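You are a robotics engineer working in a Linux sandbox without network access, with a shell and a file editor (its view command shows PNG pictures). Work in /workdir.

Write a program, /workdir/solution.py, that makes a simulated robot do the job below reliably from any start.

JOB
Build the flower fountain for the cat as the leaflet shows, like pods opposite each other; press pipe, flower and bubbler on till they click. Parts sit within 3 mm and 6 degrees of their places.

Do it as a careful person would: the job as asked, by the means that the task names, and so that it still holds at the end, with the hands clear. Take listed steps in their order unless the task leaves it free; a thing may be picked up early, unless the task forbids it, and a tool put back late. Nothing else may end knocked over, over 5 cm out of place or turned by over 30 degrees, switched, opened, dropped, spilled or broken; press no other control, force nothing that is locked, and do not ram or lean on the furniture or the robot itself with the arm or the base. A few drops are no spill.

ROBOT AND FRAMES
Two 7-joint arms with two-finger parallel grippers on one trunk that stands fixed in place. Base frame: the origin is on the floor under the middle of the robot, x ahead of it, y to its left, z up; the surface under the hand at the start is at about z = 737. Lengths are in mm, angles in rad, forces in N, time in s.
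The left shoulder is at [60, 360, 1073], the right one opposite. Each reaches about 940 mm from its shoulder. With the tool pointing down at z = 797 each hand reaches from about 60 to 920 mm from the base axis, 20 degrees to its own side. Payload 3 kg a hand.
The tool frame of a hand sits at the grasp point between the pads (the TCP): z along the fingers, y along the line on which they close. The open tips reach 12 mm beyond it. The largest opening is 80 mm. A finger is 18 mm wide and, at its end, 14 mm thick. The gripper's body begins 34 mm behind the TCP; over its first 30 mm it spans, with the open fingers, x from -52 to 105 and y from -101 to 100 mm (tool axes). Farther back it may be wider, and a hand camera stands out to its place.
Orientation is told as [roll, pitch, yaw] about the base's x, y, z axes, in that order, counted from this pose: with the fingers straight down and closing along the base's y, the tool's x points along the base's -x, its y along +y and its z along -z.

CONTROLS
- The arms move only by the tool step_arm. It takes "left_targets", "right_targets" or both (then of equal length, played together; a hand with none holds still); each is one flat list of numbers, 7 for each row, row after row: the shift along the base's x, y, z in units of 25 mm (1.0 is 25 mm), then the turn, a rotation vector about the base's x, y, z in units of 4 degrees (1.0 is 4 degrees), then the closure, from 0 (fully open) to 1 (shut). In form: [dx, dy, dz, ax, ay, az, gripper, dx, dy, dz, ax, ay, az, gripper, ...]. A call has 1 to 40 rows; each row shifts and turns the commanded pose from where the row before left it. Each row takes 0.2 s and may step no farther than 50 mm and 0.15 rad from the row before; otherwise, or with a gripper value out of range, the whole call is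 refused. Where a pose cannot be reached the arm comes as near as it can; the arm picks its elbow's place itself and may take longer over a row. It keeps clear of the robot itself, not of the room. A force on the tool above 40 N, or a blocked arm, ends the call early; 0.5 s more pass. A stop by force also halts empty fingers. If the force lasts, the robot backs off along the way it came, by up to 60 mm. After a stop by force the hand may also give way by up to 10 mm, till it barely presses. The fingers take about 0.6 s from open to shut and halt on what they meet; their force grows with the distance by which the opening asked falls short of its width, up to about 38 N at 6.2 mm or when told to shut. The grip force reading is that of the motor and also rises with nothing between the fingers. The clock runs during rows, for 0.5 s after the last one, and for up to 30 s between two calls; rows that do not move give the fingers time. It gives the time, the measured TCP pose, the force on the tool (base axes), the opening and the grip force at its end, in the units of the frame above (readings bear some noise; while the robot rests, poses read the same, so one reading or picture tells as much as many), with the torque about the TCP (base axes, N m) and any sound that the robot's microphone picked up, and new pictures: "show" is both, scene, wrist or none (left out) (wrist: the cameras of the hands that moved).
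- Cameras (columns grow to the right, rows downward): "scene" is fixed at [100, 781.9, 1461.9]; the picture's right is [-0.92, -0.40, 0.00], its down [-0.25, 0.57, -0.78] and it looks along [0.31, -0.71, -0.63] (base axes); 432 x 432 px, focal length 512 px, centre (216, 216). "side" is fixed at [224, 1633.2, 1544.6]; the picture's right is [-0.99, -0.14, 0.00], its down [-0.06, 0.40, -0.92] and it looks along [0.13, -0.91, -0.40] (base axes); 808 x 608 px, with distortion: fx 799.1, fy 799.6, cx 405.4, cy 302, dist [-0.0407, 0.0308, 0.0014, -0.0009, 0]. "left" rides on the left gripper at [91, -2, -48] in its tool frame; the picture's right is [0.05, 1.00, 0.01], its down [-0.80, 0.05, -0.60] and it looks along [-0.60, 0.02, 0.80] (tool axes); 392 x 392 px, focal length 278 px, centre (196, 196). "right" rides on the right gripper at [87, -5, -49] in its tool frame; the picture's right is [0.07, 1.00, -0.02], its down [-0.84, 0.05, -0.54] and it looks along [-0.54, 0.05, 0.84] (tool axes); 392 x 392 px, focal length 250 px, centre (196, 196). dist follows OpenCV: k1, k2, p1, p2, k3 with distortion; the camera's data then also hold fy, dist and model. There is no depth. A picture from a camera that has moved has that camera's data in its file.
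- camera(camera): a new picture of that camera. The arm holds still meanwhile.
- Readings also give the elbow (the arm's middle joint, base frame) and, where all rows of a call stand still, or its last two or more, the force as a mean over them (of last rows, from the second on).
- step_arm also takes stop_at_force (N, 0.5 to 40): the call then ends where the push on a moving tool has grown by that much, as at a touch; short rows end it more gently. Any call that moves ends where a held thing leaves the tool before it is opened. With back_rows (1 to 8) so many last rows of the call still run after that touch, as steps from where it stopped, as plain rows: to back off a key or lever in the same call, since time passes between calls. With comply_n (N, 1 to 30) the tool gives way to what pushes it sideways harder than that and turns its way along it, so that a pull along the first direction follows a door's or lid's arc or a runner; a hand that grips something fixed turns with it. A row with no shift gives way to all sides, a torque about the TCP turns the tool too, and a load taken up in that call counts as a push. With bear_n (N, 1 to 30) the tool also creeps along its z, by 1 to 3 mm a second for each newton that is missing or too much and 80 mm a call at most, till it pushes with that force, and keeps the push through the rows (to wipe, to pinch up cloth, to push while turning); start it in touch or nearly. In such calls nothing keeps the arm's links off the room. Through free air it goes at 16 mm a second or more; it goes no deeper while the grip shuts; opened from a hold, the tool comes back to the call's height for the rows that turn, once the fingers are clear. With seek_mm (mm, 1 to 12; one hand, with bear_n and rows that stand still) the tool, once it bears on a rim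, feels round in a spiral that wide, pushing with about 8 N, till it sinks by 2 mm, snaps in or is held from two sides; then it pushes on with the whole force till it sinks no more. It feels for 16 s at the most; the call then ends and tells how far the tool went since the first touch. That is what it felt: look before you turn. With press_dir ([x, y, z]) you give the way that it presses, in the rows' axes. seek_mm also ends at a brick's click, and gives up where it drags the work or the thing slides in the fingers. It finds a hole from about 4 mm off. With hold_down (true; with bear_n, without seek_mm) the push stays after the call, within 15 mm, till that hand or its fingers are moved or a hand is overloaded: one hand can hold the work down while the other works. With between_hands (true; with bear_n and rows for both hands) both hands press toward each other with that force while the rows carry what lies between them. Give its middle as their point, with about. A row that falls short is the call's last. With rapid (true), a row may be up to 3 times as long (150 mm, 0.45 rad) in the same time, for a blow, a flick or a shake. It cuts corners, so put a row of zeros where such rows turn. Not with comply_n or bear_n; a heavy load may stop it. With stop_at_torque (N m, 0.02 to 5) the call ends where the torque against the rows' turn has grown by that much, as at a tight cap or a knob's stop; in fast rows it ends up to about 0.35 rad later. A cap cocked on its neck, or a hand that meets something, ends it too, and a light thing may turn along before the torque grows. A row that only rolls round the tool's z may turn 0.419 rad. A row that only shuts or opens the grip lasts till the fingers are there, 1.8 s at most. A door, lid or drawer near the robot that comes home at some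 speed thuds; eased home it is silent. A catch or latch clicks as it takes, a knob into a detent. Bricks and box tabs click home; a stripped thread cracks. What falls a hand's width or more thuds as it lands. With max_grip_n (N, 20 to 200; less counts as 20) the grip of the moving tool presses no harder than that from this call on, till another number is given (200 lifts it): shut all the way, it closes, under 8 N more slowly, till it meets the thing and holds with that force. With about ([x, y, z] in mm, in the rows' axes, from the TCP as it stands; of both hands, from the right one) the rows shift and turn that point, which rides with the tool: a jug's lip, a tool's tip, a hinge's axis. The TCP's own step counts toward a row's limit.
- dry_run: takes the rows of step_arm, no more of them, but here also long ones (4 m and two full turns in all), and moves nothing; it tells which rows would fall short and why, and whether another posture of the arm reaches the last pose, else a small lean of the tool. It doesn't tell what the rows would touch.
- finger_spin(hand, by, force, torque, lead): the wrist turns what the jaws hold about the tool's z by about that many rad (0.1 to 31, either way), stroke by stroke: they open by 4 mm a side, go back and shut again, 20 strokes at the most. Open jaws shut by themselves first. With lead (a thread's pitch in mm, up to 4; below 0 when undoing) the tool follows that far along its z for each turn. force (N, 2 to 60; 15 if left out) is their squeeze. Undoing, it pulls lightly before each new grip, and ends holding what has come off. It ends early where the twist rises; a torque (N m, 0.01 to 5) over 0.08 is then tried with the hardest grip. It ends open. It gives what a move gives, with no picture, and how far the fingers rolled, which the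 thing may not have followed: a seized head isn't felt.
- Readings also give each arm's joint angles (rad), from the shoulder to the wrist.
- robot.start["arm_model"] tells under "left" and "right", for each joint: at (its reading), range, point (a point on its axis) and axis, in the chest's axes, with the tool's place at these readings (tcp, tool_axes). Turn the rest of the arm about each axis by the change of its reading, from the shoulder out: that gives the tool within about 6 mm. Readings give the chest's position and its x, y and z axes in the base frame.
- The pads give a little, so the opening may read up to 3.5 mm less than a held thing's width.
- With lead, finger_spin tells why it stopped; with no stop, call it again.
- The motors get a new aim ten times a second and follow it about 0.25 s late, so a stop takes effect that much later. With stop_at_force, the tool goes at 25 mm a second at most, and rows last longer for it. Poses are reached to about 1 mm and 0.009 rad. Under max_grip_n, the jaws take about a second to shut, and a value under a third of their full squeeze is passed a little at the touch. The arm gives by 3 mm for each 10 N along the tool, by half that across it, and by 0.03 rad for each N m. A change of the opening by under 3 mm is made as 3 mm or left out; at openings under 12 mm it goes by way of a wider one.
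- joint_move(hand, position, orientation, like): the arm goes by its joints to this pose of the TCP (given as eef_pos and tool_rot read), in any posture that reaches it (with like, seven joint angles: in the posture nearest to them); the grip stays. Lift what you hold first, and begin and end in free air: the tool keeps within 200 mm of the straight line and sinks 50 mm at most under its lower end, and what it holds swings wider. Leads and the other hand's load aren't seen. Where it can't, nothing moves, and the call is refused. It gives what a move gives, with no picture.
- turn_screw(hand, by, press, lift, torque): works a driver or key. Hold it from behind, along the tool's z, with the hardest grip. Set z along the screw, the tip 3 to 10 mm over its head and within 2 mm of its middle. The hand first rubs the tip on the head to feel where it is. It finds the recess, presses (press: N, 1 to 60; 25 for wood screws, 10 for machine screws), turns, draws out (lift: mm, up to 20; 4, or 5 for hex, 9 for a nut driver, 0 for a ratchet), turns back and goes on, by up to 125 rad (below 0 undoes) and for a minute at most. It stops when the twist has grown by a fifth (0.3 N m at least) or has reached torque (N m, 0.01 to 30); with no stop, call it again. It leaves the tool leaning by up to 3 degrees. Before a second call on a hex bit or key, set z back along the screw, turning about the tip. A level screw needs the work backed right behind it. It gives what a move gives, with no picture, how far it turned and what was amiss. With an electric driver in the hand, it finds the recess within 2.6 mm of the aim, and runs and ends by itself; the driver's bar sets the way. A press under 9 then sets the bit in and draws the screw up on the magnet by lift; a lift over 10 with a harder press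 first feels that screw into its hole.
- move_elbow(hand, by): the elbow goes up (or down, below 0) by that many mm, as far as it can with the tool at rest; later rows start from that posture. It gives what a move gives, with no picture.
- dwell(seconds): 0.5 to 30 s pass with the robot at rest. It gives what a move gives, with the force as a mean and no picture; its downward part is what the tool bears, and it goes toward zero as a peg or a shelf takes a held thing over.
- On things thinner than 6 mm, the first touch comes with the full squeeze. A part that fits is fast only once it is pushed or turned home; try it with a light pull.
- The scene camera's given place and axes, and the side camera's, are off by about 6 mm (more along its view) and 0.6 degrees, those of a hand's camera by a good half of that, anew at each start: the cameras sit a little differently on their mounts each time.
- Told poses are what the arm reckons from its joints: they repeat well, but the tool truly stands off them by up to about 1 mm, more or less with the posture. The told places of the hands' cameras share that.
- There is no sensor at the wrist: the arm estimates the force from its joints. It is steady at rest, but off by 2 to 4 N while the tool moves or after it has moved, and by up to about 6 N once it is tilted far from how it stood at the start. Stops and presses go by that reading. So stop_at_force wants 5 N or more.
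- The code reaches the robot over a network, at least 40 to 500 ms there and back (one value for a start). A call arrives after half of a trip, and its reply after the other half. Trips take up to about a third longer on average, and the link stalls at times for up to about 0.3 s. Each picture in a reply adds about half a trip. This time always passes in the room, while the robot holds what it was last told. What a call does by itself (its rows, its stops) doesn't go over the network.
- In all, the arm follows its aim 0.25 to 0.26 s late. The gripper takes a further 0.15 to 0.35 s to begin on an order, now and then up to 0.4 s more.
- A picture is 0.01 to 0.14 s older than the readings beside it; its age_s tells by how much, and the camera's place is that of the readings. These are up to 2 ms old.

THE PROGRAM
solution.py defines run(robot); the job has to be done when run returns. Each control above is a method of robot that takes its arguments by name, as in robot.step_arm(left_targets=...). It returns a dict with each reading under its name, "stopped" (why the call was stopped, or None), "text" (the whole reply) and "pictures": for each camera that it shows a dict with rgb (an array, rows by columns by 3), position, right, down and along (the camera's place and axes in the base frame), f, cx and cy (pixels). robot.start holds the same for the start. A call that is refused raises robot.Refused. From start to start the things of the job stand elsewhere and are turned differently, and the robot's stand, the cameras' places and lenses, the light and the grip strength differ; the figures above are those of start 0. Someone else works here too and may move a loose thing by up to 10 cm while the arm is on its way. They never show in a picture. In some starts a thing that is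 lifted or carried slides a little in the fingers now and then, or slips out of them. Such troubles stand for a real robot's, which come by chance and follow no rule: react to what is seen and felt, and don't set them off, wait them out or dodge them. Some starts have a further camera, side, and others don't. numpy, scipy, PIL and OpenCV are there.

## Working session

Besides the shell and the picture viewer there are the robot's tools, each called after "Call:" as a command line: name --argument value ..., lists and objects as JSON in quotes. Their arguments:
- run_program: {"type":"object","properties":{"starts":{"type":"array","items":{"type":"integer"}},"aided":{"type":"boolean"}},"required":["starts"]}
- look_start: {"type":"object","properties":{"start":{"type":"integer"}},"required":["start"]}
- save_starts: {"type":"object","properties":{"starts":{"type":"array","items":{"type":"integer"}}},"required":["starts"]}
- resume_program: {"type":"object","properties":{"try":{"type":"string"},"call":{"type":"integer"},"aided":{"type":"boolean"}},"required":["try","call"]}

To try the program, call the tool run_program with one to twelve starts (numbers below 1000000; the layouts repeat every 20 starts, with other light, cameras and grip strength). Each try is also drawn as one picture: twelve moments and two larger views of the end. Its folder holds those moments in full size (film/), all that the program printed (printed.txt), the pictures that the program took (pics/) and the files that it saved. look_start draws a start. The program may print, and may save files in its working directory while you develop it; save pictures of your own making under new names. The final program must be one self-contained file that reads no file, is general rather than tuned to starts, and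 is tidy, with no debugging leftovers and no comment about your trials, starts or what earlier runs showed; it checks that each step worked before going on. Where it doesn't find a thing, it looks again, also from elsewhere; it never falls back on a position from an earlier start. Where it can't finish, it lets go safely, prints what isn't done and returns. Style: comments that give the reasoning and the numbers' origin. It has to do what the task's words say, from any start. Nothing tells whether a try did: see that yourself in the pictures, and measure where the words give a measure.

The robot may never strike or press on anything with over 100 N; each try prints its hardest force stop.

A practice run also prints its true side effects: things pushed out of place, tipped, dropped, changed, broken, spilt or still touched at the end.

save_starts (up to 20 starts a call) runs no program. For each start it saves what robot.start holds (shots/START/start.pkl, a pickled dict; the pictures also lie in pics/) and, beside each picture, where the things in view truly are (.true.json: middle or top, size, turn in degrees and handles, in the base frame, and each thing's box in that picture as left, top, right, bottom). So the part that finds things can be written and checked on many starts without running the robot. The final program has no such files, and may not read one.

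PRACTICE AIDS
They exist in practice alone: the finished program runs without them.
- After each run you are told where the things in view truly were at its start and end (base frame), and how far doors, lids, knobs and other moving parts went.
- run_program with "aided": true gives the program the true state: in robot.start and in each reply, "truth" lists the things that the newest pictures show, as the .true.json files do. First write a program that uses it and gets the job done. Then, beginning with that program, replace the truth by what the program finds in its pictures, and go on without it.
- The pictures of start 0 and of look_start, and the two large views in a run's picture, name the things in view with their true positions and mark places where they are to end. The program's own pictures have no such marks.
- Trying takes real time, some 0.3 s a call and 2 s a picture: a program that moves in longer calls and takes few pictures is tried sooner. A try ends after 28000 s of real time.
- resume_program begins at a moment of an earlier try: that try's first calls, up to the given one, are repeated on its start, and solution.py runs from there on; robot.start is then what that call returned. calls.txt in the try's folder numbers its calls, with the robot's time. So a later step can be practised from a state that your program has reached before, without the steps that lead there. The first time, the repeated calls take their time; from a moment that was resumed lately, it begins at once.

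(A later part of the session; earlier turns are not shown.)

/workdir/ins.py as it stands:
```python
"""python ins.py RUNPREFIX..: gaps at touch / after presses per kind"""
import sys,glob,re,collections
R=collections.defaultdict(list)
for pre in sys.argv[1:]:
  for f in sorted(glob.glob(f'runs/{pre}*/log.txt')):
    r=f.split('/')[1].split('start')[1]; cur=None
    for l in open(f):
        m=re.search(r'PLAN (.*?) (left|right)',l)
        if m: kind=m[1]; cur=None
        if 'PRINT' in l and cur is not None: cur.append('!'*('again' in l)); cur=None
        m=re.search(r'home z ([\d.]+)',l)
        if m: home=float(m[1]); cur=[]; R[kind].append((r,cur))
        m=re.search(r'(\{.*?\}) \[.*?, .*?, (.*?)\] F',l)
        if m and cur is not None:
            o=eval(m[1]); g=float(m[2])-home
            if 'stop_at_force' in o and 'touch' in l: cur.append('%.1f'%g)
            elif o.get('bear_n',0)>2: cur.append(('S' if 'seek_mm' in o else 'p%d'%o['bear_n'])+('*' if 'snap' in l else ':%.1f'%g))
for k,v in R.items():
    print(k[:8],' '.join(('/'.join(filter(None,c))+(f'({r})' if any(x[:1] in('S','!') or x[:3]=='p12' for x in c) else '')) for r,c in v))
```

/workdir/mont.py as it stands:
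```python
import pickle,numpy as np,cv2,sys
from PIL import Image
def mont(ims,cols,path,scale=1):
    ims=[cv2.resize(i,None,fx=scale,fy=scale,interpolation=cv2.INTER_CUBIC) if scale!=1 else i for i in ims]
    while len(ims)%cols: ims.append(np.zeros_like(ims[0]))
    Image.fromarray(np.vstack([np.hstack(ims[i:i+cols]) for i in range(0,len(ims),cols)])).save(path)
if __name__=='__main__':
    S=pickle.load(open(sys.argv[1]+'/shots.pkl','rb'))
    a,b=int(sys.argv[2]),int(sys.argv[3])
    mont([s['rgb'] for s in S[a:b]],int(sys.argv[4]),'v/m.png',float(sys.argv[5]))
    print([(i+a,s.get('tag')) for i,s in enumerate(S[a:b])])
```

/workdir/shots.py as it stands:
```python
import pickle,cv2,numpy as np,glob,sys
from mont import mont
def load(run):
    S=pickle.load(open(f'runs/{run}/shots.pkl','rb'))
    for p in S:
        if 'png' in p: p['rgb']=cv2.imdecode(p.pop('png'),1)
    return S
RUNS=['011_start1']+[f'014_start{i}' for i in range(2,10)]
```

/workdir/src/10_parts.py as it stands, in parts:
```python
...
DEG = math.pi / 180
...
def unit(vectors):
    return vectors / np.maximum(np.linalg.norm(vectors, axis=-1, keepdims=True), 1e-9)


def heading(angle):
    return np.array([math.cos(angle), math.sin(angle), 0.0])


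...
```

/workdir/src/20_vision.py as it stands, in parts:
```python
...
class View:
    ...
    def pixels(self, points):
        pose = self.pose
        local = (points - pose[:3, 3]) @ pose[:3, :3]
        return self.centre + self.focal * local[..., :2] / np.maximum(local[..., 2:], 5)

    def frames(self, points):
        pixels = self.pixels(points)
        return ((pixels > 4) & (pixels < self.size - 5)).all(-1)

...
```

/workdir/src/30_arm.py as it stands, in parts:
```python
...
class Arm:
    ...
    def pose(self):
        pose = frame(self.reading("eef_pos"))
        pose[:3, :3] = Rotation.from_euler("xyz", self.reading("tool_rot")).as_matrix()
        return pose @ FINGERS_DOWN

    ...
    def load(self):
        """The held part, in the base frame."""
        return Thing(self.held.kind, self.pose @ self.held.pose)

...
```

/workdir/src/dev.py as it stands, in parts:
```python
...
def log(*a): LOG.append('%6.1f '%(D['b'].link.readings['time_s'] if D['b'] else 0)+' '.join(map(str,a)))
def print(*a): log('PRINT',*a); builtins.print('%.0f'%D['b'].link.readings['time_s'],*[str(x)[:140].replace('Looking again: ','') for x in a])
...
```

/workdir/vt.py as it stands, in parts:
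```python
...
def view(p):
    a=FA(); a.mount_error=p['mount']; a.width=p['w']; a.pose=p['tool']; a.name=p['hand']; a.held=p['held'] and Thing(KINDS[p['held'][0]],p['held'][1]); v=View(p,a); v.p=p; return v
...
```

Call:
run_program --starts '[112,113,114,116,117,118,119,120]' --aided true

```text
start 112: the program ran to its end; ended at 2184 s after 1342 calls; force stops 0; side effects: none; picture: runs/018_start112/film.png
truly, at the start (base frame, mm): fountain pump middle [449.0, 454.0, 764.0], turned 174.0 degrees; pump foam block middle [359.0, 95.0, 757.0], turned -123.0 degrees; pump foam block middle [651.0, 278.0, 757.0], turned 137.0 degrees; filter carrier middle [662.0, -112.0, 760.0], turned 171.0 degrees; charcoal pod middle [357.0, 414.0, 754.0], turned -32.0 degrees; resin pod middle [374.0, 194.0, 754.0], turned -68.0 degrees; charcoal pod middle [508.0, -195.0, 754.0], turned -111.0 degrees; resin pod middle [410.0, 59.0, 754.0], turned -58.0 degrees; drinking dish middle [593.0, 411.0, 758.0], turned -80.0 degrees; leaf collar middle [493.0, -111.0, 752.0], turned -77.0 degrees; riser pipe middle [582.0, -242.0, 799.0], turned -86.0 degrees; flower spout middle [391.0, -234.0, 754.0], turned 108.0 degrees; spout bubbler middle [468.0, 651.0, 754.0], turned -171.0 degrees; fountain leaflet middle [875.0, 113.0, 876.0], turned -87.0 degrees; fountain basin middle [557.0, 172.0, 769.0], turned -79.0 degrees
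truly, at the end (base frame, mm): fountain pump middle [557.0, 172.0, 770.0], turned 101.0 degrees; pump foam block middle [564.0, 136.0, 763.0], turned -79.0 degrees; pump foam block middle [549.0, 208.0, 763.0], turned 101.0 degrees; filter carrier middle [556.0, 171.0, 805.0], turned -79.0 degrees; charcoal pod middle [357.0, 414.0, 754.0], turned -32.0 degrees; resin pod middle [374.0, 194.0, 754.0], turned -68.0 degrees; charcoal pod middle [516.0, 198.0, 809.0], turned -71.0 degrees; resin pod middle [532.0, 134.0, 818.0], turned -48.0 degrees; drinking dish middle [593.0, 411.0, 758.0], turned -80.0 degrees; leaf collar middle [493.0, -111.0, 752.0], turned -77.0 degrees; riser pipe middle [557.0, 172.0, 827.0], turned -20.0 degrees; flower spout middle [391.0, -234.0, 754.0], turned 108.0 degrees; spout bubbler middle [468.0, 651.0, 754.0], turned -171.0 degrees; rinsing beaker middle [594.0, -956.0, 779.0], turned -86.0 degrees
146 DROP pump z50.
288 DROP foam blo z64.
498 DROP foam blo z64.
652 DROP pipe z64.
862 DROP filter c z145.
1009 DROP charcoal z50.
1187 DROP resin po z91.
1305 the grip missed the resin pod.
1415 the grip missed the resin pod.
1538 the grip missed the resin pod.
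1650 the grip missed the resin pod.
1770 the grip missed the resin pod.
1859 no hand can get at the resin pod.
1950 no hand can get at the resin pod.
2064 the grip missed the resin pod.
2177 the grip missed the resin pod.
2184 Not built in: resin pod, charcoal pod, resin pod, drinking dish, leaf collar, flower, bubbler

start 113: the program ran to its end; ended at 749 s after 431 calls; force stops 0; side effects: none; picture: runs/018_start113/film.png
truly, at the start (base frame, mm): fountain pump middle [407.0, 149.0, 760.0], turned 5.0 degrees; pump foam block middle [421.0, 294.0, 753.0], turned -97.0 degrees; pump foam block middle [347.0, 492.0, 753.0], turned -71.0 degrees; filter carrier middle [688.0, -71.0, 756.0], turned 95.0 degrees; charcoal pod middle [383.0, 433.0, 750.0], turned -96.0 degrees; resin pod middle [439.0, 15.0, 750.0], turned 1.0 degrees; charcoal pod middle [550.0, -81.0, 750.0], turned 139.0 degrees; resin pod middle [540.0, -300.0, 750.0], turned -46.0 degrees; drinking dish middle [602.0, 366.0, 754.0], turned -66.0 degrees; leaf collar middle [710.0, -293.0, 747.0], turned 156.0 degrees; riser pipe middle [680.0, -222.0, 795.0], turned -77.0 degrees; flower spout middle [463.0, -60.0, 750.0], turned -132.0 degrees; spout bubbler middle [447.0, 107.0, 749.0], turned 34.0 degrees; fountain basin middle [603.0, 114.0, 765.0], turned -63.0 degrees; fountain leaflet middle [886.0, 324.0, 871.0], turned -72.0 degrees
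truly, at the end (base frame, mm): fountain pump middle [604.0, 115.0, 766.0], turned -63.0 degrees; pump foam block middle [620.0, 82.0, 759.0], turned -64.0 degrees; pump foam block middle [540.0, -181.0, 748.0], turned -61.0 degrees; filter carrier middle [688.0, -71.0, 756.0], turned 95.0 degrees; charcoal pod middle [383.0, 433.0, 750.0], turned -96.0 degrees; resin pod middle [439.0, 15.0, 750.0], turned 1.0 degrees; charcoal pod middle [550.0, -81.0, 750.0], turned 139.0 degrees; resin pod middle [540.0, -300.0, 750.0], turned -46.0 degrees; drinking dish middle [602.0, 366.0, 754.0], turned -66.0 degrees; leaf collar middle [710.0, -293.0, 747.0], turned 156.0 degrees; riser pipe middle [680.0, -222.0, 795.0], turned -77.0 degrees; flower spout middle [463.0, -60.0, 750.0], turned -132.0 degrees; spout bubbler middle [447.0, 107.0, 749.0], turned 34.0 degrees
206 DROP foam blo z50.
380 DROP foam blo z51.
749 Not built in: foam block, pipe, filter carrier, charcoal pod, resin pod, charcoal pod, resin pod, drinking dish, leaf collar, flower, bubbler

start 114: the program ran to its end; ended at 988 s after 601 calls; force stops 0; side effects: none; picture: runs/018_start114/film.png
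truly, at the start (base frame, mm): fountain pump middle [603.0, -204.0, 764.0], turned -18.0 degrees; pump foam block middle [484.0, -99.0, 757.0], turned -74.0 degrees; pump foam block middle [543.0, 55.0, 757.0], turned 83.0 degrees; filter carrier middle [708.0, 125.0, 760.0], turned -62.0 degrees; charcoal pod middle [534.0, -48.0, 754.0], turned -175.0 degrees; resin pod middle [470.0, -318.0, 754.0], turned 175.0 degrees; charcoal pod middle [778.0, 329.0, 754.0], turned 85.0 degrees; resin pod middle [529.0, 316.0, 754.0], turned -67.0 degrees; drinking dish middle [725.0, -343.0, 758.0], turned -11.0 degrees; leaf collar middle [612.0, 352.0, 751.0], turned -101.0 degrees; riser pipe middle [616.0, -463.0, 799.0], turned -114.0 degrees; flower spout middle [527.0, -402.0, 754.0], turned -114.0 degrees; spout bubbler middle [442.0, -159.0, 754.0], turned -173.0 degrees; fountain basin middle [683.0, -84.0, 769.0], turned -108.0 degrees
truly, at the end (base frame, mm): fountain pump middle [683.0, -84.0, 770.0], turned -107.0 degrees; pump foam block middle [652.0, -139.0, 767.0], turned -124.0 degrees; pump foam block middle [694.0, -49.0, 763.0], turned 72.0 degrees; filter carrier middle [708.0, 125.0, 760.0], turned -62.0 degrees; charcoal pod middle [534.0, -48.0, 754.0], turned -175.0 degrees; resin pod middle [470.0, -318.0, 754.0], turned 175.0 degrees; charcoal pod middle [778.0, 329.0, 754.0], turned 85.0 degrees; resin pod middle [529.0, 316.0, 754.0], turned -67.0 degrees; drinking dish middle [725.0, -343.0, 758.0], turned -11.0 degrees; leaf collar middle [612.0, 352.0, 751.0], turned -101.0 degrees; riser pipe middle [616.0, -463.0, 799.0], turned -114.0 degrees; flower spout middle [527.0, -402.0, 754.0], turned -114.0 degrees; spout bubbler middle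 [442.0, -159.0, 754.0], turned -173.0 degrees
142 DROP pump z64.
386 the foam block is not where it was.
458 DROP foam blo z64.
519 no hand can get at the foam block.
582 no hand can get at the foam block.
648 no hand can get at the foam block.
711 no hand can get at the foam block.
777 no hand can get at the foam block.
842 no hand can get at the foam block.
908 no hand can get at the foam block.
973 no hand can get at the foam block.
988 Not built in: foam block, pipe, filter carrier, charcoal pod, resin pod, charcoal pod, resin pod, drinking dish, leaf collar, flower, bubbler

start 116: the program ran to its end; ended at 1615 s after 862 calls; force stops 0; side effects: none; picture: runs/018_start116/film.png
truly, at the start (base frame, mm): fountain pump middle [743.0, 327.0, 768.0], turned -92.0 degrees; pump foam block middle [762.0, -14.0, 761.0], turned 123.0 degrees; pump foam block middle [574.0, 239.0, 761.0], turned 1.0 degrees; filter carrier middle [675.0, -294.0, 764.0], turned 173.0 degrees; charcoal pod middle [494.0, -70.0, 758.0], turned 52.0 degrees; resin pod middle [430.0, -114.0, 758.0], turned -69.0 degrees; charcoal pod middle [432.0, -469.0, 758.0], turned -149.0 degrees; resin pod middle [582.0, 79.0, 758.0], turned -136.0 degrees; drinking dish middle [757.0, 161.0, 762.0], turned -25.0 degrees; leaf collar middle [440.0, -277.0, 756.0], turned -111.0 degrees; riser pipe middle [580.0, -428.0, 803.0], turned -98.0 degrees; flower spout middle [678.0, -523.0, 758.0], turned -18.0 degrees; spout bubbler middle [638.0, 345.0, 758.0], turned 162.0 degrees; fountain basin middle [634.0, -101.0, 773.0], turned -52.0 degrees
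truly, at the end (base frame, mm): fountain pump middle [634.0, -101.0, 774.0], turned 128.0 degrees; pump foam block middle [612.0, -71.0, 767.0], turned 128.0 degrees; pump foam block middle [656.0, -130.0, 767.0], turned -52.0 degrees; filter carrier middle [634.0, -102.0, 809.0], turned 38.0 degrees; charcoal pod middle [516.0, -69.0, 758.0], turned 64.0 degrees; resin pod middle [683.0, -107.0, 813.0], turned -91.0 degrees; charcoal pod middle [629.0, -149.0, 813.0], turned -117.0 degrees; resin pod middle [582.0, 79.0, 758.0], turned -136.0 degrees; drinking dish middle [757.0, 161.0, 762.0], turned -25.0 degrees; leaf collar middle [440.0, -277.0, 756.0], turned -111.0 degrees; riser pipe middle [634.0, -101.0, 831.0], turned -60.0 degrees; flower spout middle [678.0, -523.0, 758.0], turned -18.0 degrees; spout bubbler middle [638.0, 345.0, 758.0], turned 162.0 degrees
177 DROP pump z50.
361 DROP foam blo z49.
613 DROP pipe z50.
975 DROP charcoal z122.
1040 no hand can get at the charcoal pod.
1112 no hand can get at the charcoal pod.
1181 no hand can get at the charcoal pod.
1253 no hand can get at the charcoal pod.
1322 no hand can get at the charcoal pod.
1394 no hand can get at the charcoal pod.
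1463 no hand can get at the charcoal pod.
1536 no hand can get at the charcoal pod.
1605 no hand can get at the charcoal pod.
1614 Not built in: charcoal pod, resin pod, drinking dish, leaf collar, flower, bubbler

start 117: the program ran to its end; ended at 819 s after 479 calls; force stops 0; side effects: none; picture: runs/018_start117/film.png
truly, at the start (base frame, mm): fountain pump middle [439.0, 29.0, 767.0], turned -58.0 degrees; pump foam block middle [434.0, -39.0, 760.0], turned -48.0 degrees; pump foam block middle [428.0, 353.0, 760.0], turned 56.0 degrees; filter carrier middle [664.0, -185.0, 763.0], turned 9.0 degrees; charcoal pod middle [484.0, -209.0, 757.0], turned -78.0 degrees; resin pod middle [322.0, 418.0, 757.0], turned -4.0 degrees; charcoal pod middle [352.0, 257.0, 757.0], turned -103.0 degrees; resin pod middle [505.0, -398.0, 757.0], turned -106.0 degrees; drinking dish middle [713.0, 342.0, 761.0], turned -107.0 degrees; leaf collar middle [506.0, 311.0, 754.0], turned 25.0 degrees; riser pipe middle [642.0, -353.0, 802.0], turned -94.0 degrees; flower spout middle [422.0, -347.0, 757.0], turned 24.0 degrees; spout bubbler middle [451.0, 159.0, 757.0], turned -166.0 degrees; fountain basin middle [629.0, 24.0, 772.0], turned -40.0 degrees; fountain leaflet middle [901.0, -6.0, 879.0], turned -82.0 degrees
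truly, at the end (base frame, mm): fountain pump middle [630.0, 24.0, 773.0], turned -40.0 degrees; pump foam block middle [420.0, -30.0, 755.0], turned -90.0 degrees; pump foam block middle [657.0, 0.0, 766.0], turned 140.0 degrees; filter carrier middle [664.0, -185.0, 763.0], turned 9.0 degrees; charcoal pod middle [484.0, -209.0, 757.0], turned -78.0 degrees; resin pod middle [322.0, 418.0, 757.0], turned -4.0 degrees; charcoal pod middle [352.0, 257.0, 757.0], turned -103.0 degrees; resin pod middle [505.0, -398.0, 757.0], turned -106.0 degrees; drinking dish middle [713.0, 342.0, 761.0], turned -107.0 degrees; leaf collar middle [506.0, 311.0, 754.0], turned 25.0 degrees; riser pipe middle [642.0, -353.0, 802.0], turned -94.0 degrees; flower spout middle [422.0, -347.0, 757.0], turned 24.0 degrees; spout bubbler middle [451.0, 159.0, 757.0], turned -166.0 degrees
205 DROP foam blo z65.
414 the foam block is not where it was.
550 the foam block is not where it was.
657 the foam block is not where it was.
819 Not built in: foam block, pipe, filter carrier, charcoal pod, resin pod, charcoal pod, resin pod, drinking dish, leaf collar, flower, bubbler

start 118: the program ran to its end; ended at 860 s after 519 calls; force stops 0; side effects: none; picture: runs/018_start118/film.png
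truly, at the start (base frame, mm): fountain pump middle [526.0, -270.0, 770.0], turned -109.0 degrees; pump foam block middle [598.0, 242.0, 763.0], turned 154.0 degrees; pump foam block middle [570.0, 158.0, 763.0], turned -76.0 degrees; filter carrier middle [641.0, -353.0, 766.0], turned -68.0 degrees; charcoal pod middle [807.0, -427.0, 760.0], turned -93.0 degrees; resin pod middle [512.0, -29.0, 760.0], turned 14.0 degrees; charcoal pod middle [434.0, -413.0, 760.0], turned 135.0 degrees; resin pod middle [520.0, -465.0, 760.0], turned -91.0 degrees; drinking dish middle [791.0, 224.0, 764.0], turned 98.0 degrees; leaf collar middle [471.0, -117.0, 757.0], turned 40.0 degrees; riser pipe middle [586.0, -467.0, 805.0], turned -102.0 degrees; flower spout middle [605.0, 34.0, 760.0], turned -12.0 degrees; spout bubbler middle [517.0, 160.0, 760.0], turned -4.0 degrees; fountain basin middle [667.0, -142.0, 775.0], turned -132.0 degrees; fountain leaflet middle [1002.0, -61.0, 882.0], turned -104.0 degrees
truly, at the end (base frame, mm): fountain pump middle [667.0, -142.0, 776.0], turned -132.0 degrees; pump foam block middle [692.0, -115.0, 769.0], turned -132.0 degrees; pump foam block middle [600.0, 150.0, 758.0], turned -50.0 degrees; filter carrier middle [695.0, -360.0, 766.0], turned -68.0 degrees; charcoal pod middle [807.0, -427.0, 760.0], turned -93.0 degrees; resin pod middle [512.0, -29.0, 760.0], turned 14.0 degrees; charcoal pod middle [434.0, -413.0, 760.0], turned 135.0 degrees; resin pod middle [520.0, -465.0, 760.0], turned -91.0 degrees; drinking dish middle [791.0, 224.0, 764.0], turned 98.0 degrees; leaf collar middle [471.0, -117.0, 757.0], turned 40.0 degrees; riser pipe middle [586.0, -467.0, 805.0], turned -102.0 degrees; flower spout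 middle [605.0, 34.0, 760.0], turned -12.0 degrees; spout bubbler middle [517.0, 160.0, 760.0], turned -4.0 degrees
200 DROP foam blo z50.
377 DROP foam blo z50.
519 the foam block slipped out of the fingers.
683 the foam block slipped out of the fingers.
860 Not built in: foam block, pipe, filter carrier, charcoal pod, resin pod, charcoal pod, resin pod, drinking dish, leaf collar, flower, bubbler

start 119: the program ran to its end; ended at 1493 s after 1104 calls; force stops 0; side effects: none; picture: runs/018_start119/film.png
truly, at the start (base frame, mm): fountain pump middle [512.0, -78.0, 761.0], turned 11.0 degrees; pump foam block middle [470.0, 278.0, 754.0], turned -110.0 degrees; pump foam block middle [472.0, 511.0, 754.0], turned 163.0 degrees; filter carrier middle [742.0, -169.0, 757.0], turned 53.0 degrees; charcoal pod middle [444.0, -43.0, 751.0], turned -35.0 degrees; resin pod middle [450.0, 17.0, 751.0], turned -2.0 degrees; charcoal pod middle [551.0, -293.0, 751.0], turned 10.0 degrees; resin pod middle [546.0, -214.0, 751.0], turned 4.0 degrees; drinking dish middle [697.0, 326.0, 755.0], turned -110.0 degrees; leaf collar middle [409.0, 467.0, 749.0], turned 50.0 degrees; riser pipe middle [650.0, -299.0, 796.0], turned -84.0 degrees; flower spout middle [410.0, 364.0, 751.0], turned -102.0 degrees; spout bubbler middle [441.0, 117.0, 751.0], turned 161.0 degrees; fountain basin middle [644.0, 31.0, 766.0], turned -29.0 degrees; fountain leaflet middle [940.0, 144.0, 873.0], turned -85.0 degrees
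truly, at the end (base frame, mm): fountain pump middle [643.0, 31.0, 767.0], turned -29.0 degrees; pump foam block middle [612.0, 49.0, 760.0], turned 151.0 degrees; pump foam block middle [676.0, 14.0, 760.0], turned 151.0 degrees; filter carrier middle [643.0, 30.0, 802.0], turned 61.0 degrees; charcoal pod middle [690.0, 44.0, 806.0], turned 42.0 degrees; resin pod middle [658.0, -15.0, 806.0], turned -31.0 degrees; charcoal pod middle [598.0, 17.0, 806.0], turned 82.0 degrees; resin pod middle [630.0, 76.0, 806.0], turned 35.0 degrees; drinking dish middle [684.0, 154.0, 797.0], turned -130.0 degrees; leaf collar middle [409.0, 467.0, 749.0], turned 50.0 degrees; riser pipe middle [643.0, 31.0, 824.0], turned -51.0 degrees; flower spout middle [410.0, 364.0, 751.0], turned -102.0 degrees; spout bubbler middle [441.0, 117.0, 751.0], turned 161.0 degrees
129 DROP pump z50.
323 DROP foam blo z50.
543 DROP charcoal z133.
861 DROP drinking z144.
922 no drinking dish is to be seen.
987 no drinking dish is to be seen.
1074 no drinking dish is to be seen.
1137 no drinking dish is to be seen.
1202 no drinking dish is to be seen.
1266 no drinking dish is to be seen.
1331 no drinking dish is to be seen.
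1418 no drinking dish is to be seen.
1481 no drinking dish is to be seen.
1493 Not built in: drinking dish, leaf collar, flower, bubbler

start 120: the program ran to its end; ended at 1714 s after 1054 calls; force stops 0; side effects: none; picture: runs/018_start120/film.png
truly, at the start (base frame, mm): fountain pump middle [569.0, 82.0, 755.0], turned -14.0 degrees; pump foam block middle [385.0, 265.0, 748.0], turned 128.0 degrees; pump foam block middle [577.0, -257.0, 748.0], turned -4.0 degrees; filter carrier middle [665.0, -385.0, 751.0], turned 170.0 degrees; charcoal pod middle [448.0, 143.0, 745.0], turned 103.0 degrees; resin pod middle [392.0, -147.0, 745.0], turned 72.0 degrees; charcoal pod middle [519.0, -245.0, 745.0], turned 61.0 degrees; resin pod middle [368.0, 13.0, 745.0], turned 113.0 degrees; drinking dish middle [648.0, 243.0, 749.0], turned 75.0 degrees; leaf collar middle [380.0, 94.0, 743.0], turned -15.0 degrees; riser pipe middle [501.0, -427.0, 790.0], turned -88.0 degrees; flower spout middle [388.0, -421.0, 745.0], turned -15.0 degrees; spout bubbler middle [453.0, 432.0, 745.0], turned 175.0 degrees; fountain basin middle [536.0, -100.0, 760.0], turned -52.0 degrees; fountain leaflet middle [839.0, -81.0, 867.0], turned -101.0 degrees
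truly, at the end (base frame, mm): fountain pump middle [536.0, -100.0, 761.0], turned -52.0 degrees; pump foam block middle [513.0, -70.0, 754.0], turned 126.0 degrees; pump foam block middle [558.0, -129.0, 754.0], turned -52.0 degrees; filter carrier middle [535.0, -100.0, 796.0], turned 38.0 degrees; charcoal pod middle [529.0, -147.0, 800.0], turned -3.0 degrees; resin pod middle [392.0, -147.0, 745.0], turned 72.0 degrees; charcoal pod middle [566.0, -143.0, 810.0], turned 13.0 degrees; resin pod middle [583.0, -105.0, 800.0], turned 92.0 degrees; drinking dish middle [648.0, 243.0, 749.0], turned 75.0 degrees; leaf collar middle [380.0, 94.0, 743.0], turned -15.0 degrees; riser pipe middle [536.0, -100.0, 818.0], turned -51.0 degrees; flower spout middle [388.0, -421.0, 745.0], turned -15.0 degrees; spout bubbler middle [453.0, 432.0, 745.0], turned 175.0 degrees
270 DROP foam blo z63.
551 DROP charcoal z144.
652 the charcoal pod is not where it was.
736 no hand can get at the charcoal pod.
832 the charcoal pod is not where it was.
916 no hand can get at the charcoal pod.
1149 DROP charcoal z144.
1208 no hand can get at the charcoal pod.
1269 no hand can get at the charcoal pod.
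1332 no hand can get at the charcoal pod.
1393 no hand can get at the charcoal pod.
1456 no hand can get at the charcoal pod.
1518 no hand can get at the charcoal pod.
1581 no hand can get at the charcoal pod.
1641 no hand can get at the charcoal pod.
1704 no hand can get at the charcoal pod.
1713 Not built in: charcoal pod, resin pod, drinking dish, leaf collar, flower, bubbler
```

```bash
cd /workdir; cat > lg.sh <<'E'
#!/bin/bash
# lg.sh RUN t0 t1
awk -v a=$2 -v b=$3 '$1>=a && $1<=b' runs/$1/log.txt | grep -v -E "^ *[0-9.]+      [a-z]|sight_f| shot |STOCK" | uniq | sed -E "s/ +/ /g; s/'stop_at_force': 7/feel/; s/F \[[^]]*\]//; s/the commanded pose.*//" | cut -c1-170
E
chmod +x lg.sh; ./lg.sh 018_start116 975 1041; echo; ./lg.sh 018_start112 1187 1306; echo; ./lg.sh 018_start113 380 560; echo;  ./lg.sh 018_start118 377 520; python ins.py 018 | grep pipe
```

```text
1040.2 SUP examine 0.81 charcoal pod err [ 11.1 94.8 -11.8] dyaw -0.0 tilt 0/0
1040.2 SUP examine 0.78 charcoal pod err [ 11.2 94.7 -11.8] dyaw 0.0 tilt 2/0
1040.2 SUP examine 0.81 charcoal pod err [ 11.1 94.8 -11.8] dyaw -0.0 tilt 0/0
1040.2 PRINT Looking again: no hand can get at the charcoal pod.

1250.3 SUP examine 0.97 charcoal pod err [ 0.1 -0.3 -0.1] dyaw -0.0 tilt 0/0
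1250.3 SUP examine 0.96 charcoal pod err [ 0.1 -0.3 -0.1] dyaw -0.0 tilt 1/0
1250.3 SUP examine 0.97 charcoal pod err [ 0.1 -0.3 -0.1] dyaw -0.0 tilt 0/0
1265.9 SUP examine 0.90 resin pod err [-1. -0.6 0.4] dyaw 0.0 tilt 90/90
1265.9 SUP examine 0.90 resin pod err [-1. -0.7 0.4] dyaw 0.0 tilt 90/90
1265.9 SUP examine 0.90 resin pod err [-1. -0.6 0.4] dyaw 0.0 tilt 90/90
1278.7 SUP examine 0.88 resin pod err [-1.1 -0.6 0.3] dyaw 0.0 tilt 90/90
1278.7 SUP examine 0.89 resin pod err [-1. -0.6 0.3] dyaw -0.0 tilt 91/90
1278.7 SUP examine 0.88 resin pod err [-1.1 -0.6 0.3] dyaw 0.0 tilt 90/90
1278.7 PLAN resin pod right cost 10.2 RELAY [540. 140.8 818.3] [ 42.8 -15. ]
1292.5 SUP pick_up 0.91 resin pod err [-0.2 -0.4 0.3] dyaw -0.0 tilt 90/90
1296.7 SUP pick_up 0.93 resin pod err [-0.2 -0.3 0.9] dyaw -0.0 tilt 90/90
1301.5 right {feel} [528.7, 130.5, 818.8]  w 54.1 
1303.5 right {'max_grip_n': 200} [528.8, 130.4, 818.9]  w 47.0 
1304.7 PRINT Looking again: the grip missed the resin pod.

 436.1 SUP examine 0.94 foam block err [-0. 0.5 -0.6] dyaw -89.0 tilt 90/90
 436.1 SUP examine 0.94 foam block err [-0.1 0.5 -0.6] dyaw -81.7 tilt 92/90
 436.1 SUP examine 0.94 foam block err [-0. 0.5 -0.6] dyaw -89.0 tilt 90/90
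 436.1 PLAN foam block left cost 4.8 RELAY [555.2 222.3 747.4] [70. 30.]
 444.7 SUP pick_up 0.86 foam block err [-0.2 0.4 -0.6] dyaw -89.0 tilt 90/90
 447.9 SUP pick_up 0.95 foam block err [-0.1 0.7 -1.5] dyaw -88.6 tilt 90/90
 451.8 left {feel} [560.7, 236.9, 754.7]  w 49.5 
 453.8 left {'max_grip_n': 20} [560.7, 237.3, 755.1]  w 26.5 
 467.5 left {feel} [542.2, -177.9, 755.0]  w 25.8 ['touch']
 470.2 PLAN foam block right cost 6.2 RELAY [ 534.3 -191.7 747.3] [60.1 30. ]
 483.0 SUP pick_up 0.95 foam block err [ 0.1 -0.1 -0.7] dyaw -21.7 tilt 90/90
 487.0 SUP pick_up 0.95 foam block err [ 0.1 0. -1.3] dyaw -21.8 tilt 90/90
 490.1 right {feel} [541.4, -179.5, 753.9]  w 49.5 
 492.1 right {'max_grip_n': 20} [541.4, -179.3, 754.4]  w 26.7 
 503.3 right {feel} [541.5, -180.9, 754.1]  w 26.0 ['touch']
 505.8 PLAN foam block right cost 7.3 RELAY [ 526.1 -181. 747.5] [ 0.1 15. ]
 509.1 SUP pick_up 0.94 foam block err [ 0.3 0.3 -0.6] dyaw -31.2 tilt 90/90
 513.0 SUP pick_up 0.93 foam block err [ 0.3 0.3 -1.2] dyaw -30.9 tilt 90/90
 516.1 right {feel} [542.3, -181.4, 753.8]  w 49.9 
 518.6 right {'max_grip_n': 20} [542.2, -181.3, 754.0]  w 25.5 
 528.1 right {feel} [541.1, -180.2, 754.0]  w 25.8 ['touch']
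 530.9 PLAN foam block right cost 7.4 RELAY [ 526.1 -180.2 747.4] [-180. -15.]
 537.4 SUP pick_up 0.87 foam block err [-1.2 0.1 -0.6] dyaw -7.2 tilt 90/90
 542.8 SUP pick_up 0.93 foam block err [-1.1 0.2 -0.9] dyaw -6.5 tilt 90/90
 549.7 right {feel} [539.0, -179.6, 753.9]  w 49.7 
 551.7 right {'max_grip_n': 20} [539.1, -179.7, 754.4]  w 26.7 

 377.3 DROP foam block [632.6 -23.2 49.7] fountain [ 667. -142.4]
 377.3 PRINT Looking again: DROP foam blo z50.
 433.4 SUP examine 0.90 foam block err [-0.6 0.7 -0.4] dyaw 68.8 tilt 90/90
 433.4 SUP examine 0.92 foam block err [-0.6 0.7 -0.4] dyaw 75.5 tilt 91/90
 433.4 SUP examine 0.90 foam block err [-0.6 0.7 -0.4] dyaw 68.8 tilt 90/90
 433.4 PLAN foam block left cost 7.3 RELAY [673.1 11.5 757.6] [-46.2 -15. ]
 449.2 SUP pick_up 0.97 foam block err [-0.6 0.9 -0.4] dyaw 68.7 tilt 90/90
 451.6 SUP pick_up 0.94 foam block err [-0.7 0.9 -0.3] dyaw 68.9 tilt 90/90
 454.4 left {feel} [662.7, 22.6, 765.5]  w 48.1 
 456.5 left {'max_grip_n': 20} [662.1, 22.9, 765.3]  w 26.0 
 467.7 left {feel} [600.7, 151.0, 765.2]  w 26.0 ['touch']
 470.2 PLAN foam block left cost 3.7 RELAY [593. 137.4 757.9] [60.3 45. ]
 476.8 SUP pick_up 0.95 foam block err [-1. -0.1 -0.1] dyaw 43.5 tilt 90/90
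 480.1 SUP pick_up 0.97 foam block err [-1. 0.2 0.1] dyaw 43.2 tilt 90/90
 485.6 left {feel} [600.3, 151.8, 767.0]  w 48.1 
 487.5 left {'max_grip_n': 20} [600.3, 151.8, 767.4]  w 26.8 
 498.3 left {feel} [603.3, 149.7, 767.5]  w 25.6 ['touch']
 500.9 PLAN foam block left cost 4.7 RELAY [586.2 149.7 758.1] [ 0. 30.]
 503.0 SUP pick_up 0.92 foam block err [-0.6 -0.1 0. ] dyaw -60.6 tilt 90/90
 506.1 SUP pick_up 0.96 foam block err [-0.4 0.1 -0.4] dyaw -61.2 tilt 90/90
 512.5 left {feel} [602.1, 150.8, 765.5]  w 47.9 
 514.6 left {'max_grip_n': 20} [601.4, 150.6, 765.8]  w 26.2 
 519.3 left {} [601.9, 149.4, 816.3]  w 7.2 ['stopped in row 3 (left hand): the held thing left the tool; 
 519.3 PRINT Looking again: the foam block slipped out of the fingers.
pipe !(112) 0.8/p20:0.5/p22* !(116) 1.2/p20* 1.3/p20:0.9/p22:0.8/p24* 0.7/p20*
```

```bash
cd /workdir && cat > a.py <<'E'
from vt import *
I=[]
for r,t0,tag,nm in [(114,470,'examine','pump foam block'),(120,1160,'examine','charcoal pod'),(119,865,'survey','drinking dish')]:
    S=[p for p in load(f'018_start{r}') if p['t']>t0 and p['tag']==tag][:3]
    for p in S: I.append(p['rgb'])
    print(r,[(t['centre'],t['tilt'],t['yaw']) for t in S[1]['truth'] if t['name']==nm],S[0]['table'])
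mont(I,3,'v/m.png')
E
python a.py; ./lg.sh 018_start120 551 1000 | grep -v "SUP exam"; ./lg.sh 018_start118 670 684
```

```text
114 [([652.0, -139.0, 767.0], 38, -124.0), ([694.0, -49.0, 763.0], 0, 72.0)] 743.0683597727244
120 [([529.0, -147.0, 800.0], 0, -3.0), ([566.0, -143.0, 810.0], 39, 13.0)] 734.0521267114339
119 [([684.0, 154.0, 797.0], 35, -130.0)] 739.7876287314455
 627.6 PLAN charcoal pod left cost 2.3 [486.5 -94.7 789.2] [180. -0.]
 649.6 SUP pick_up 0.89 charcoal pod err [-0.3 -0. 0.2] dyaw -0.0 tilt 0/0
 652.3 SUP pick_up 0.29 charcoal pod err [0.6 0.5 2.7] dyaw -0.0 tilt 0/0
 652.3 PRINT Looking again: the charcoal pod is not where it was.
 736.4 PRINT Looking again: no hand can get at the charcoal pod.
 816.5 PLAN charcoal pod right cost 3.8 [486.4 -94.8 789.1] [180. -15.]
 829.0 SUP pick_up 0.90 charcoal pod err [-0.2 0. 0.1] dyaw -0.0 tilt 0/0
 832.1 SUP pick_up 0.38 charcoal pod err [0.7 0.6 3. ] dyaw -0.0 tilt 0/0
 832.1 PRINT Looking again: the charcoal pod is not where it was.
 915.9 PRINT Looking again: no hand can get at the charcoal pod.
 996.1 PLAN charcoal pod left cost 2.3 [486.6 -94.9 789.2] [165. -0.]
 671.5 SUP pick_up 0.94 foam block err [-0.8 0.7 0. ] dyaw 35.4 tilt 90/90
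 673.8 SUP pick_up 0.96 foam block err [-0.4 0.5 -0.2] dyaw 35.6 tilt 90/90
 677.7 left {feel} [600.8, 149.6, 766.0]  w 48.1 
 679.3 left {'max_grip_n': 20} [600.8, 149.4, 766.3]  w 26.8 
 683.4 left {} [600.9, 149.0, 816.4]  w 13.7 ['stopped in row 5 (left hand): the held thing left the tool; 
 683.4 PRINT Looking again: the foam block slipped out of the fingers.
```

View /workdir/v/m.png

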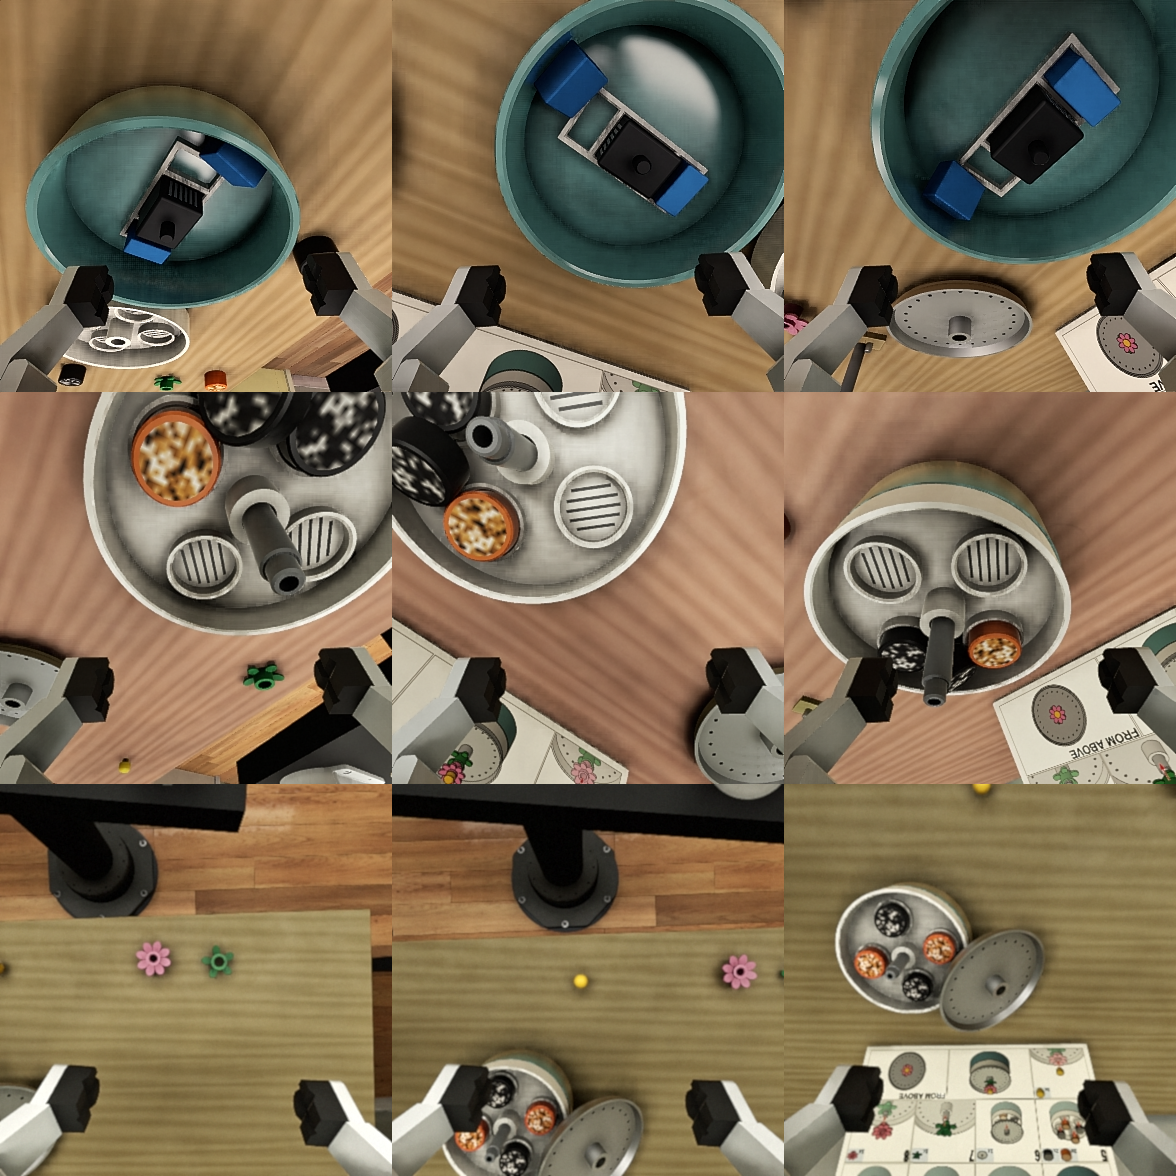

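```bash
cd /workdir && cat > a.py <<'E'
from vt import *
I=[]
S=[p for p in load('018_start112') if p['t']>1250 and p['tag'] in('examine','pick_up')]
for p in S:
    v=view(p); c=np.array([532,134,818.]); d=unit(v.eye-c)@heading(42*DEG)
    if v.frames(c[None])[0] and abs(d)>0.3 and math.dist(v.eye,c)<260: I.append((d,cv2.resize(cv2.getRectSubPix(p['rgb'],(130,130),tuple(map(float,v.pixels(c)))),(260,260),interpolation=cv2.INTER_CUBIC)))
I.sort(key=lambda x:x[0]); print([round(d,2) for d,_ in I]); mont([i for _,i in I[:2]+I[-2:]],4,'v/m.png')
E
python a.py; grep -h "SUP examine" runs/018*/log.txt | awk 'NR%3==0' | sed -E 's/ +/ /g; s/err.*tilt//' | cut -d' ' -f5- | awk '{k=$2" "$NF; n[k]++} END{for(k in n) print k,n[k]}' | sort | tr '\n' ';'; grep -A14 "1278.7 STOCK" runs/018_start112/log.txt | grep resin
```

```text
[np.float64(-0.83), np.float64(-0.57), np.float64(-0.57), np.float64(-0.56), np.float64(-0.56), np.float64(-0.56), np.float64(-0.56), np.float64(-0.56), np.float64(-0.56), np.float64(-0.56), np.float64(-0.55), np.float64(-0.55), np.float64(-0.55), np.float64(-0.55), np.float64(-0.55), np.float64(-0.55), np.float64(-0.55), np.float64(-0.55), np.float64(-0.55), np.float64(0.5), np.float64(0.5), np.float64(0.5), np.float64(0.5), np.float64(0.51), np.float64(0.51), np.float64(0.51), np.float64(0.51), np.float64(0.51), np.float64(0.51), np.float64(0.51), np.float64(0.52), np.float64(0.52), np.float64(0.52), np.float64(0.52), np.float64(0.52), np.float64(0.52), np.float64(0.52), np.float64(0.52), np.float64(0.55), np.float64(0.56), np.float64(0.56), np.float64(0.7), np.float64(0.72)]
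charcoal 0/0 12;dish 0/35 1;dish 3/35 1;filter 0/0 1;foam 0/0 12;foam 0/38 6;foam 90/38 2;foam 90/90 8;pipe 0/0 1;pipe 90/90 1;pod 0/0 29;pod 90/90 18;pump 0/0 4;1278.7      resin pod err [-1.  -0.6  0.4] dyaw 0.0 tilt 90/90
1278.7      resin pod err [-1.1 -0.6  0.3] dyaw 0.0 tilt 90/90
```

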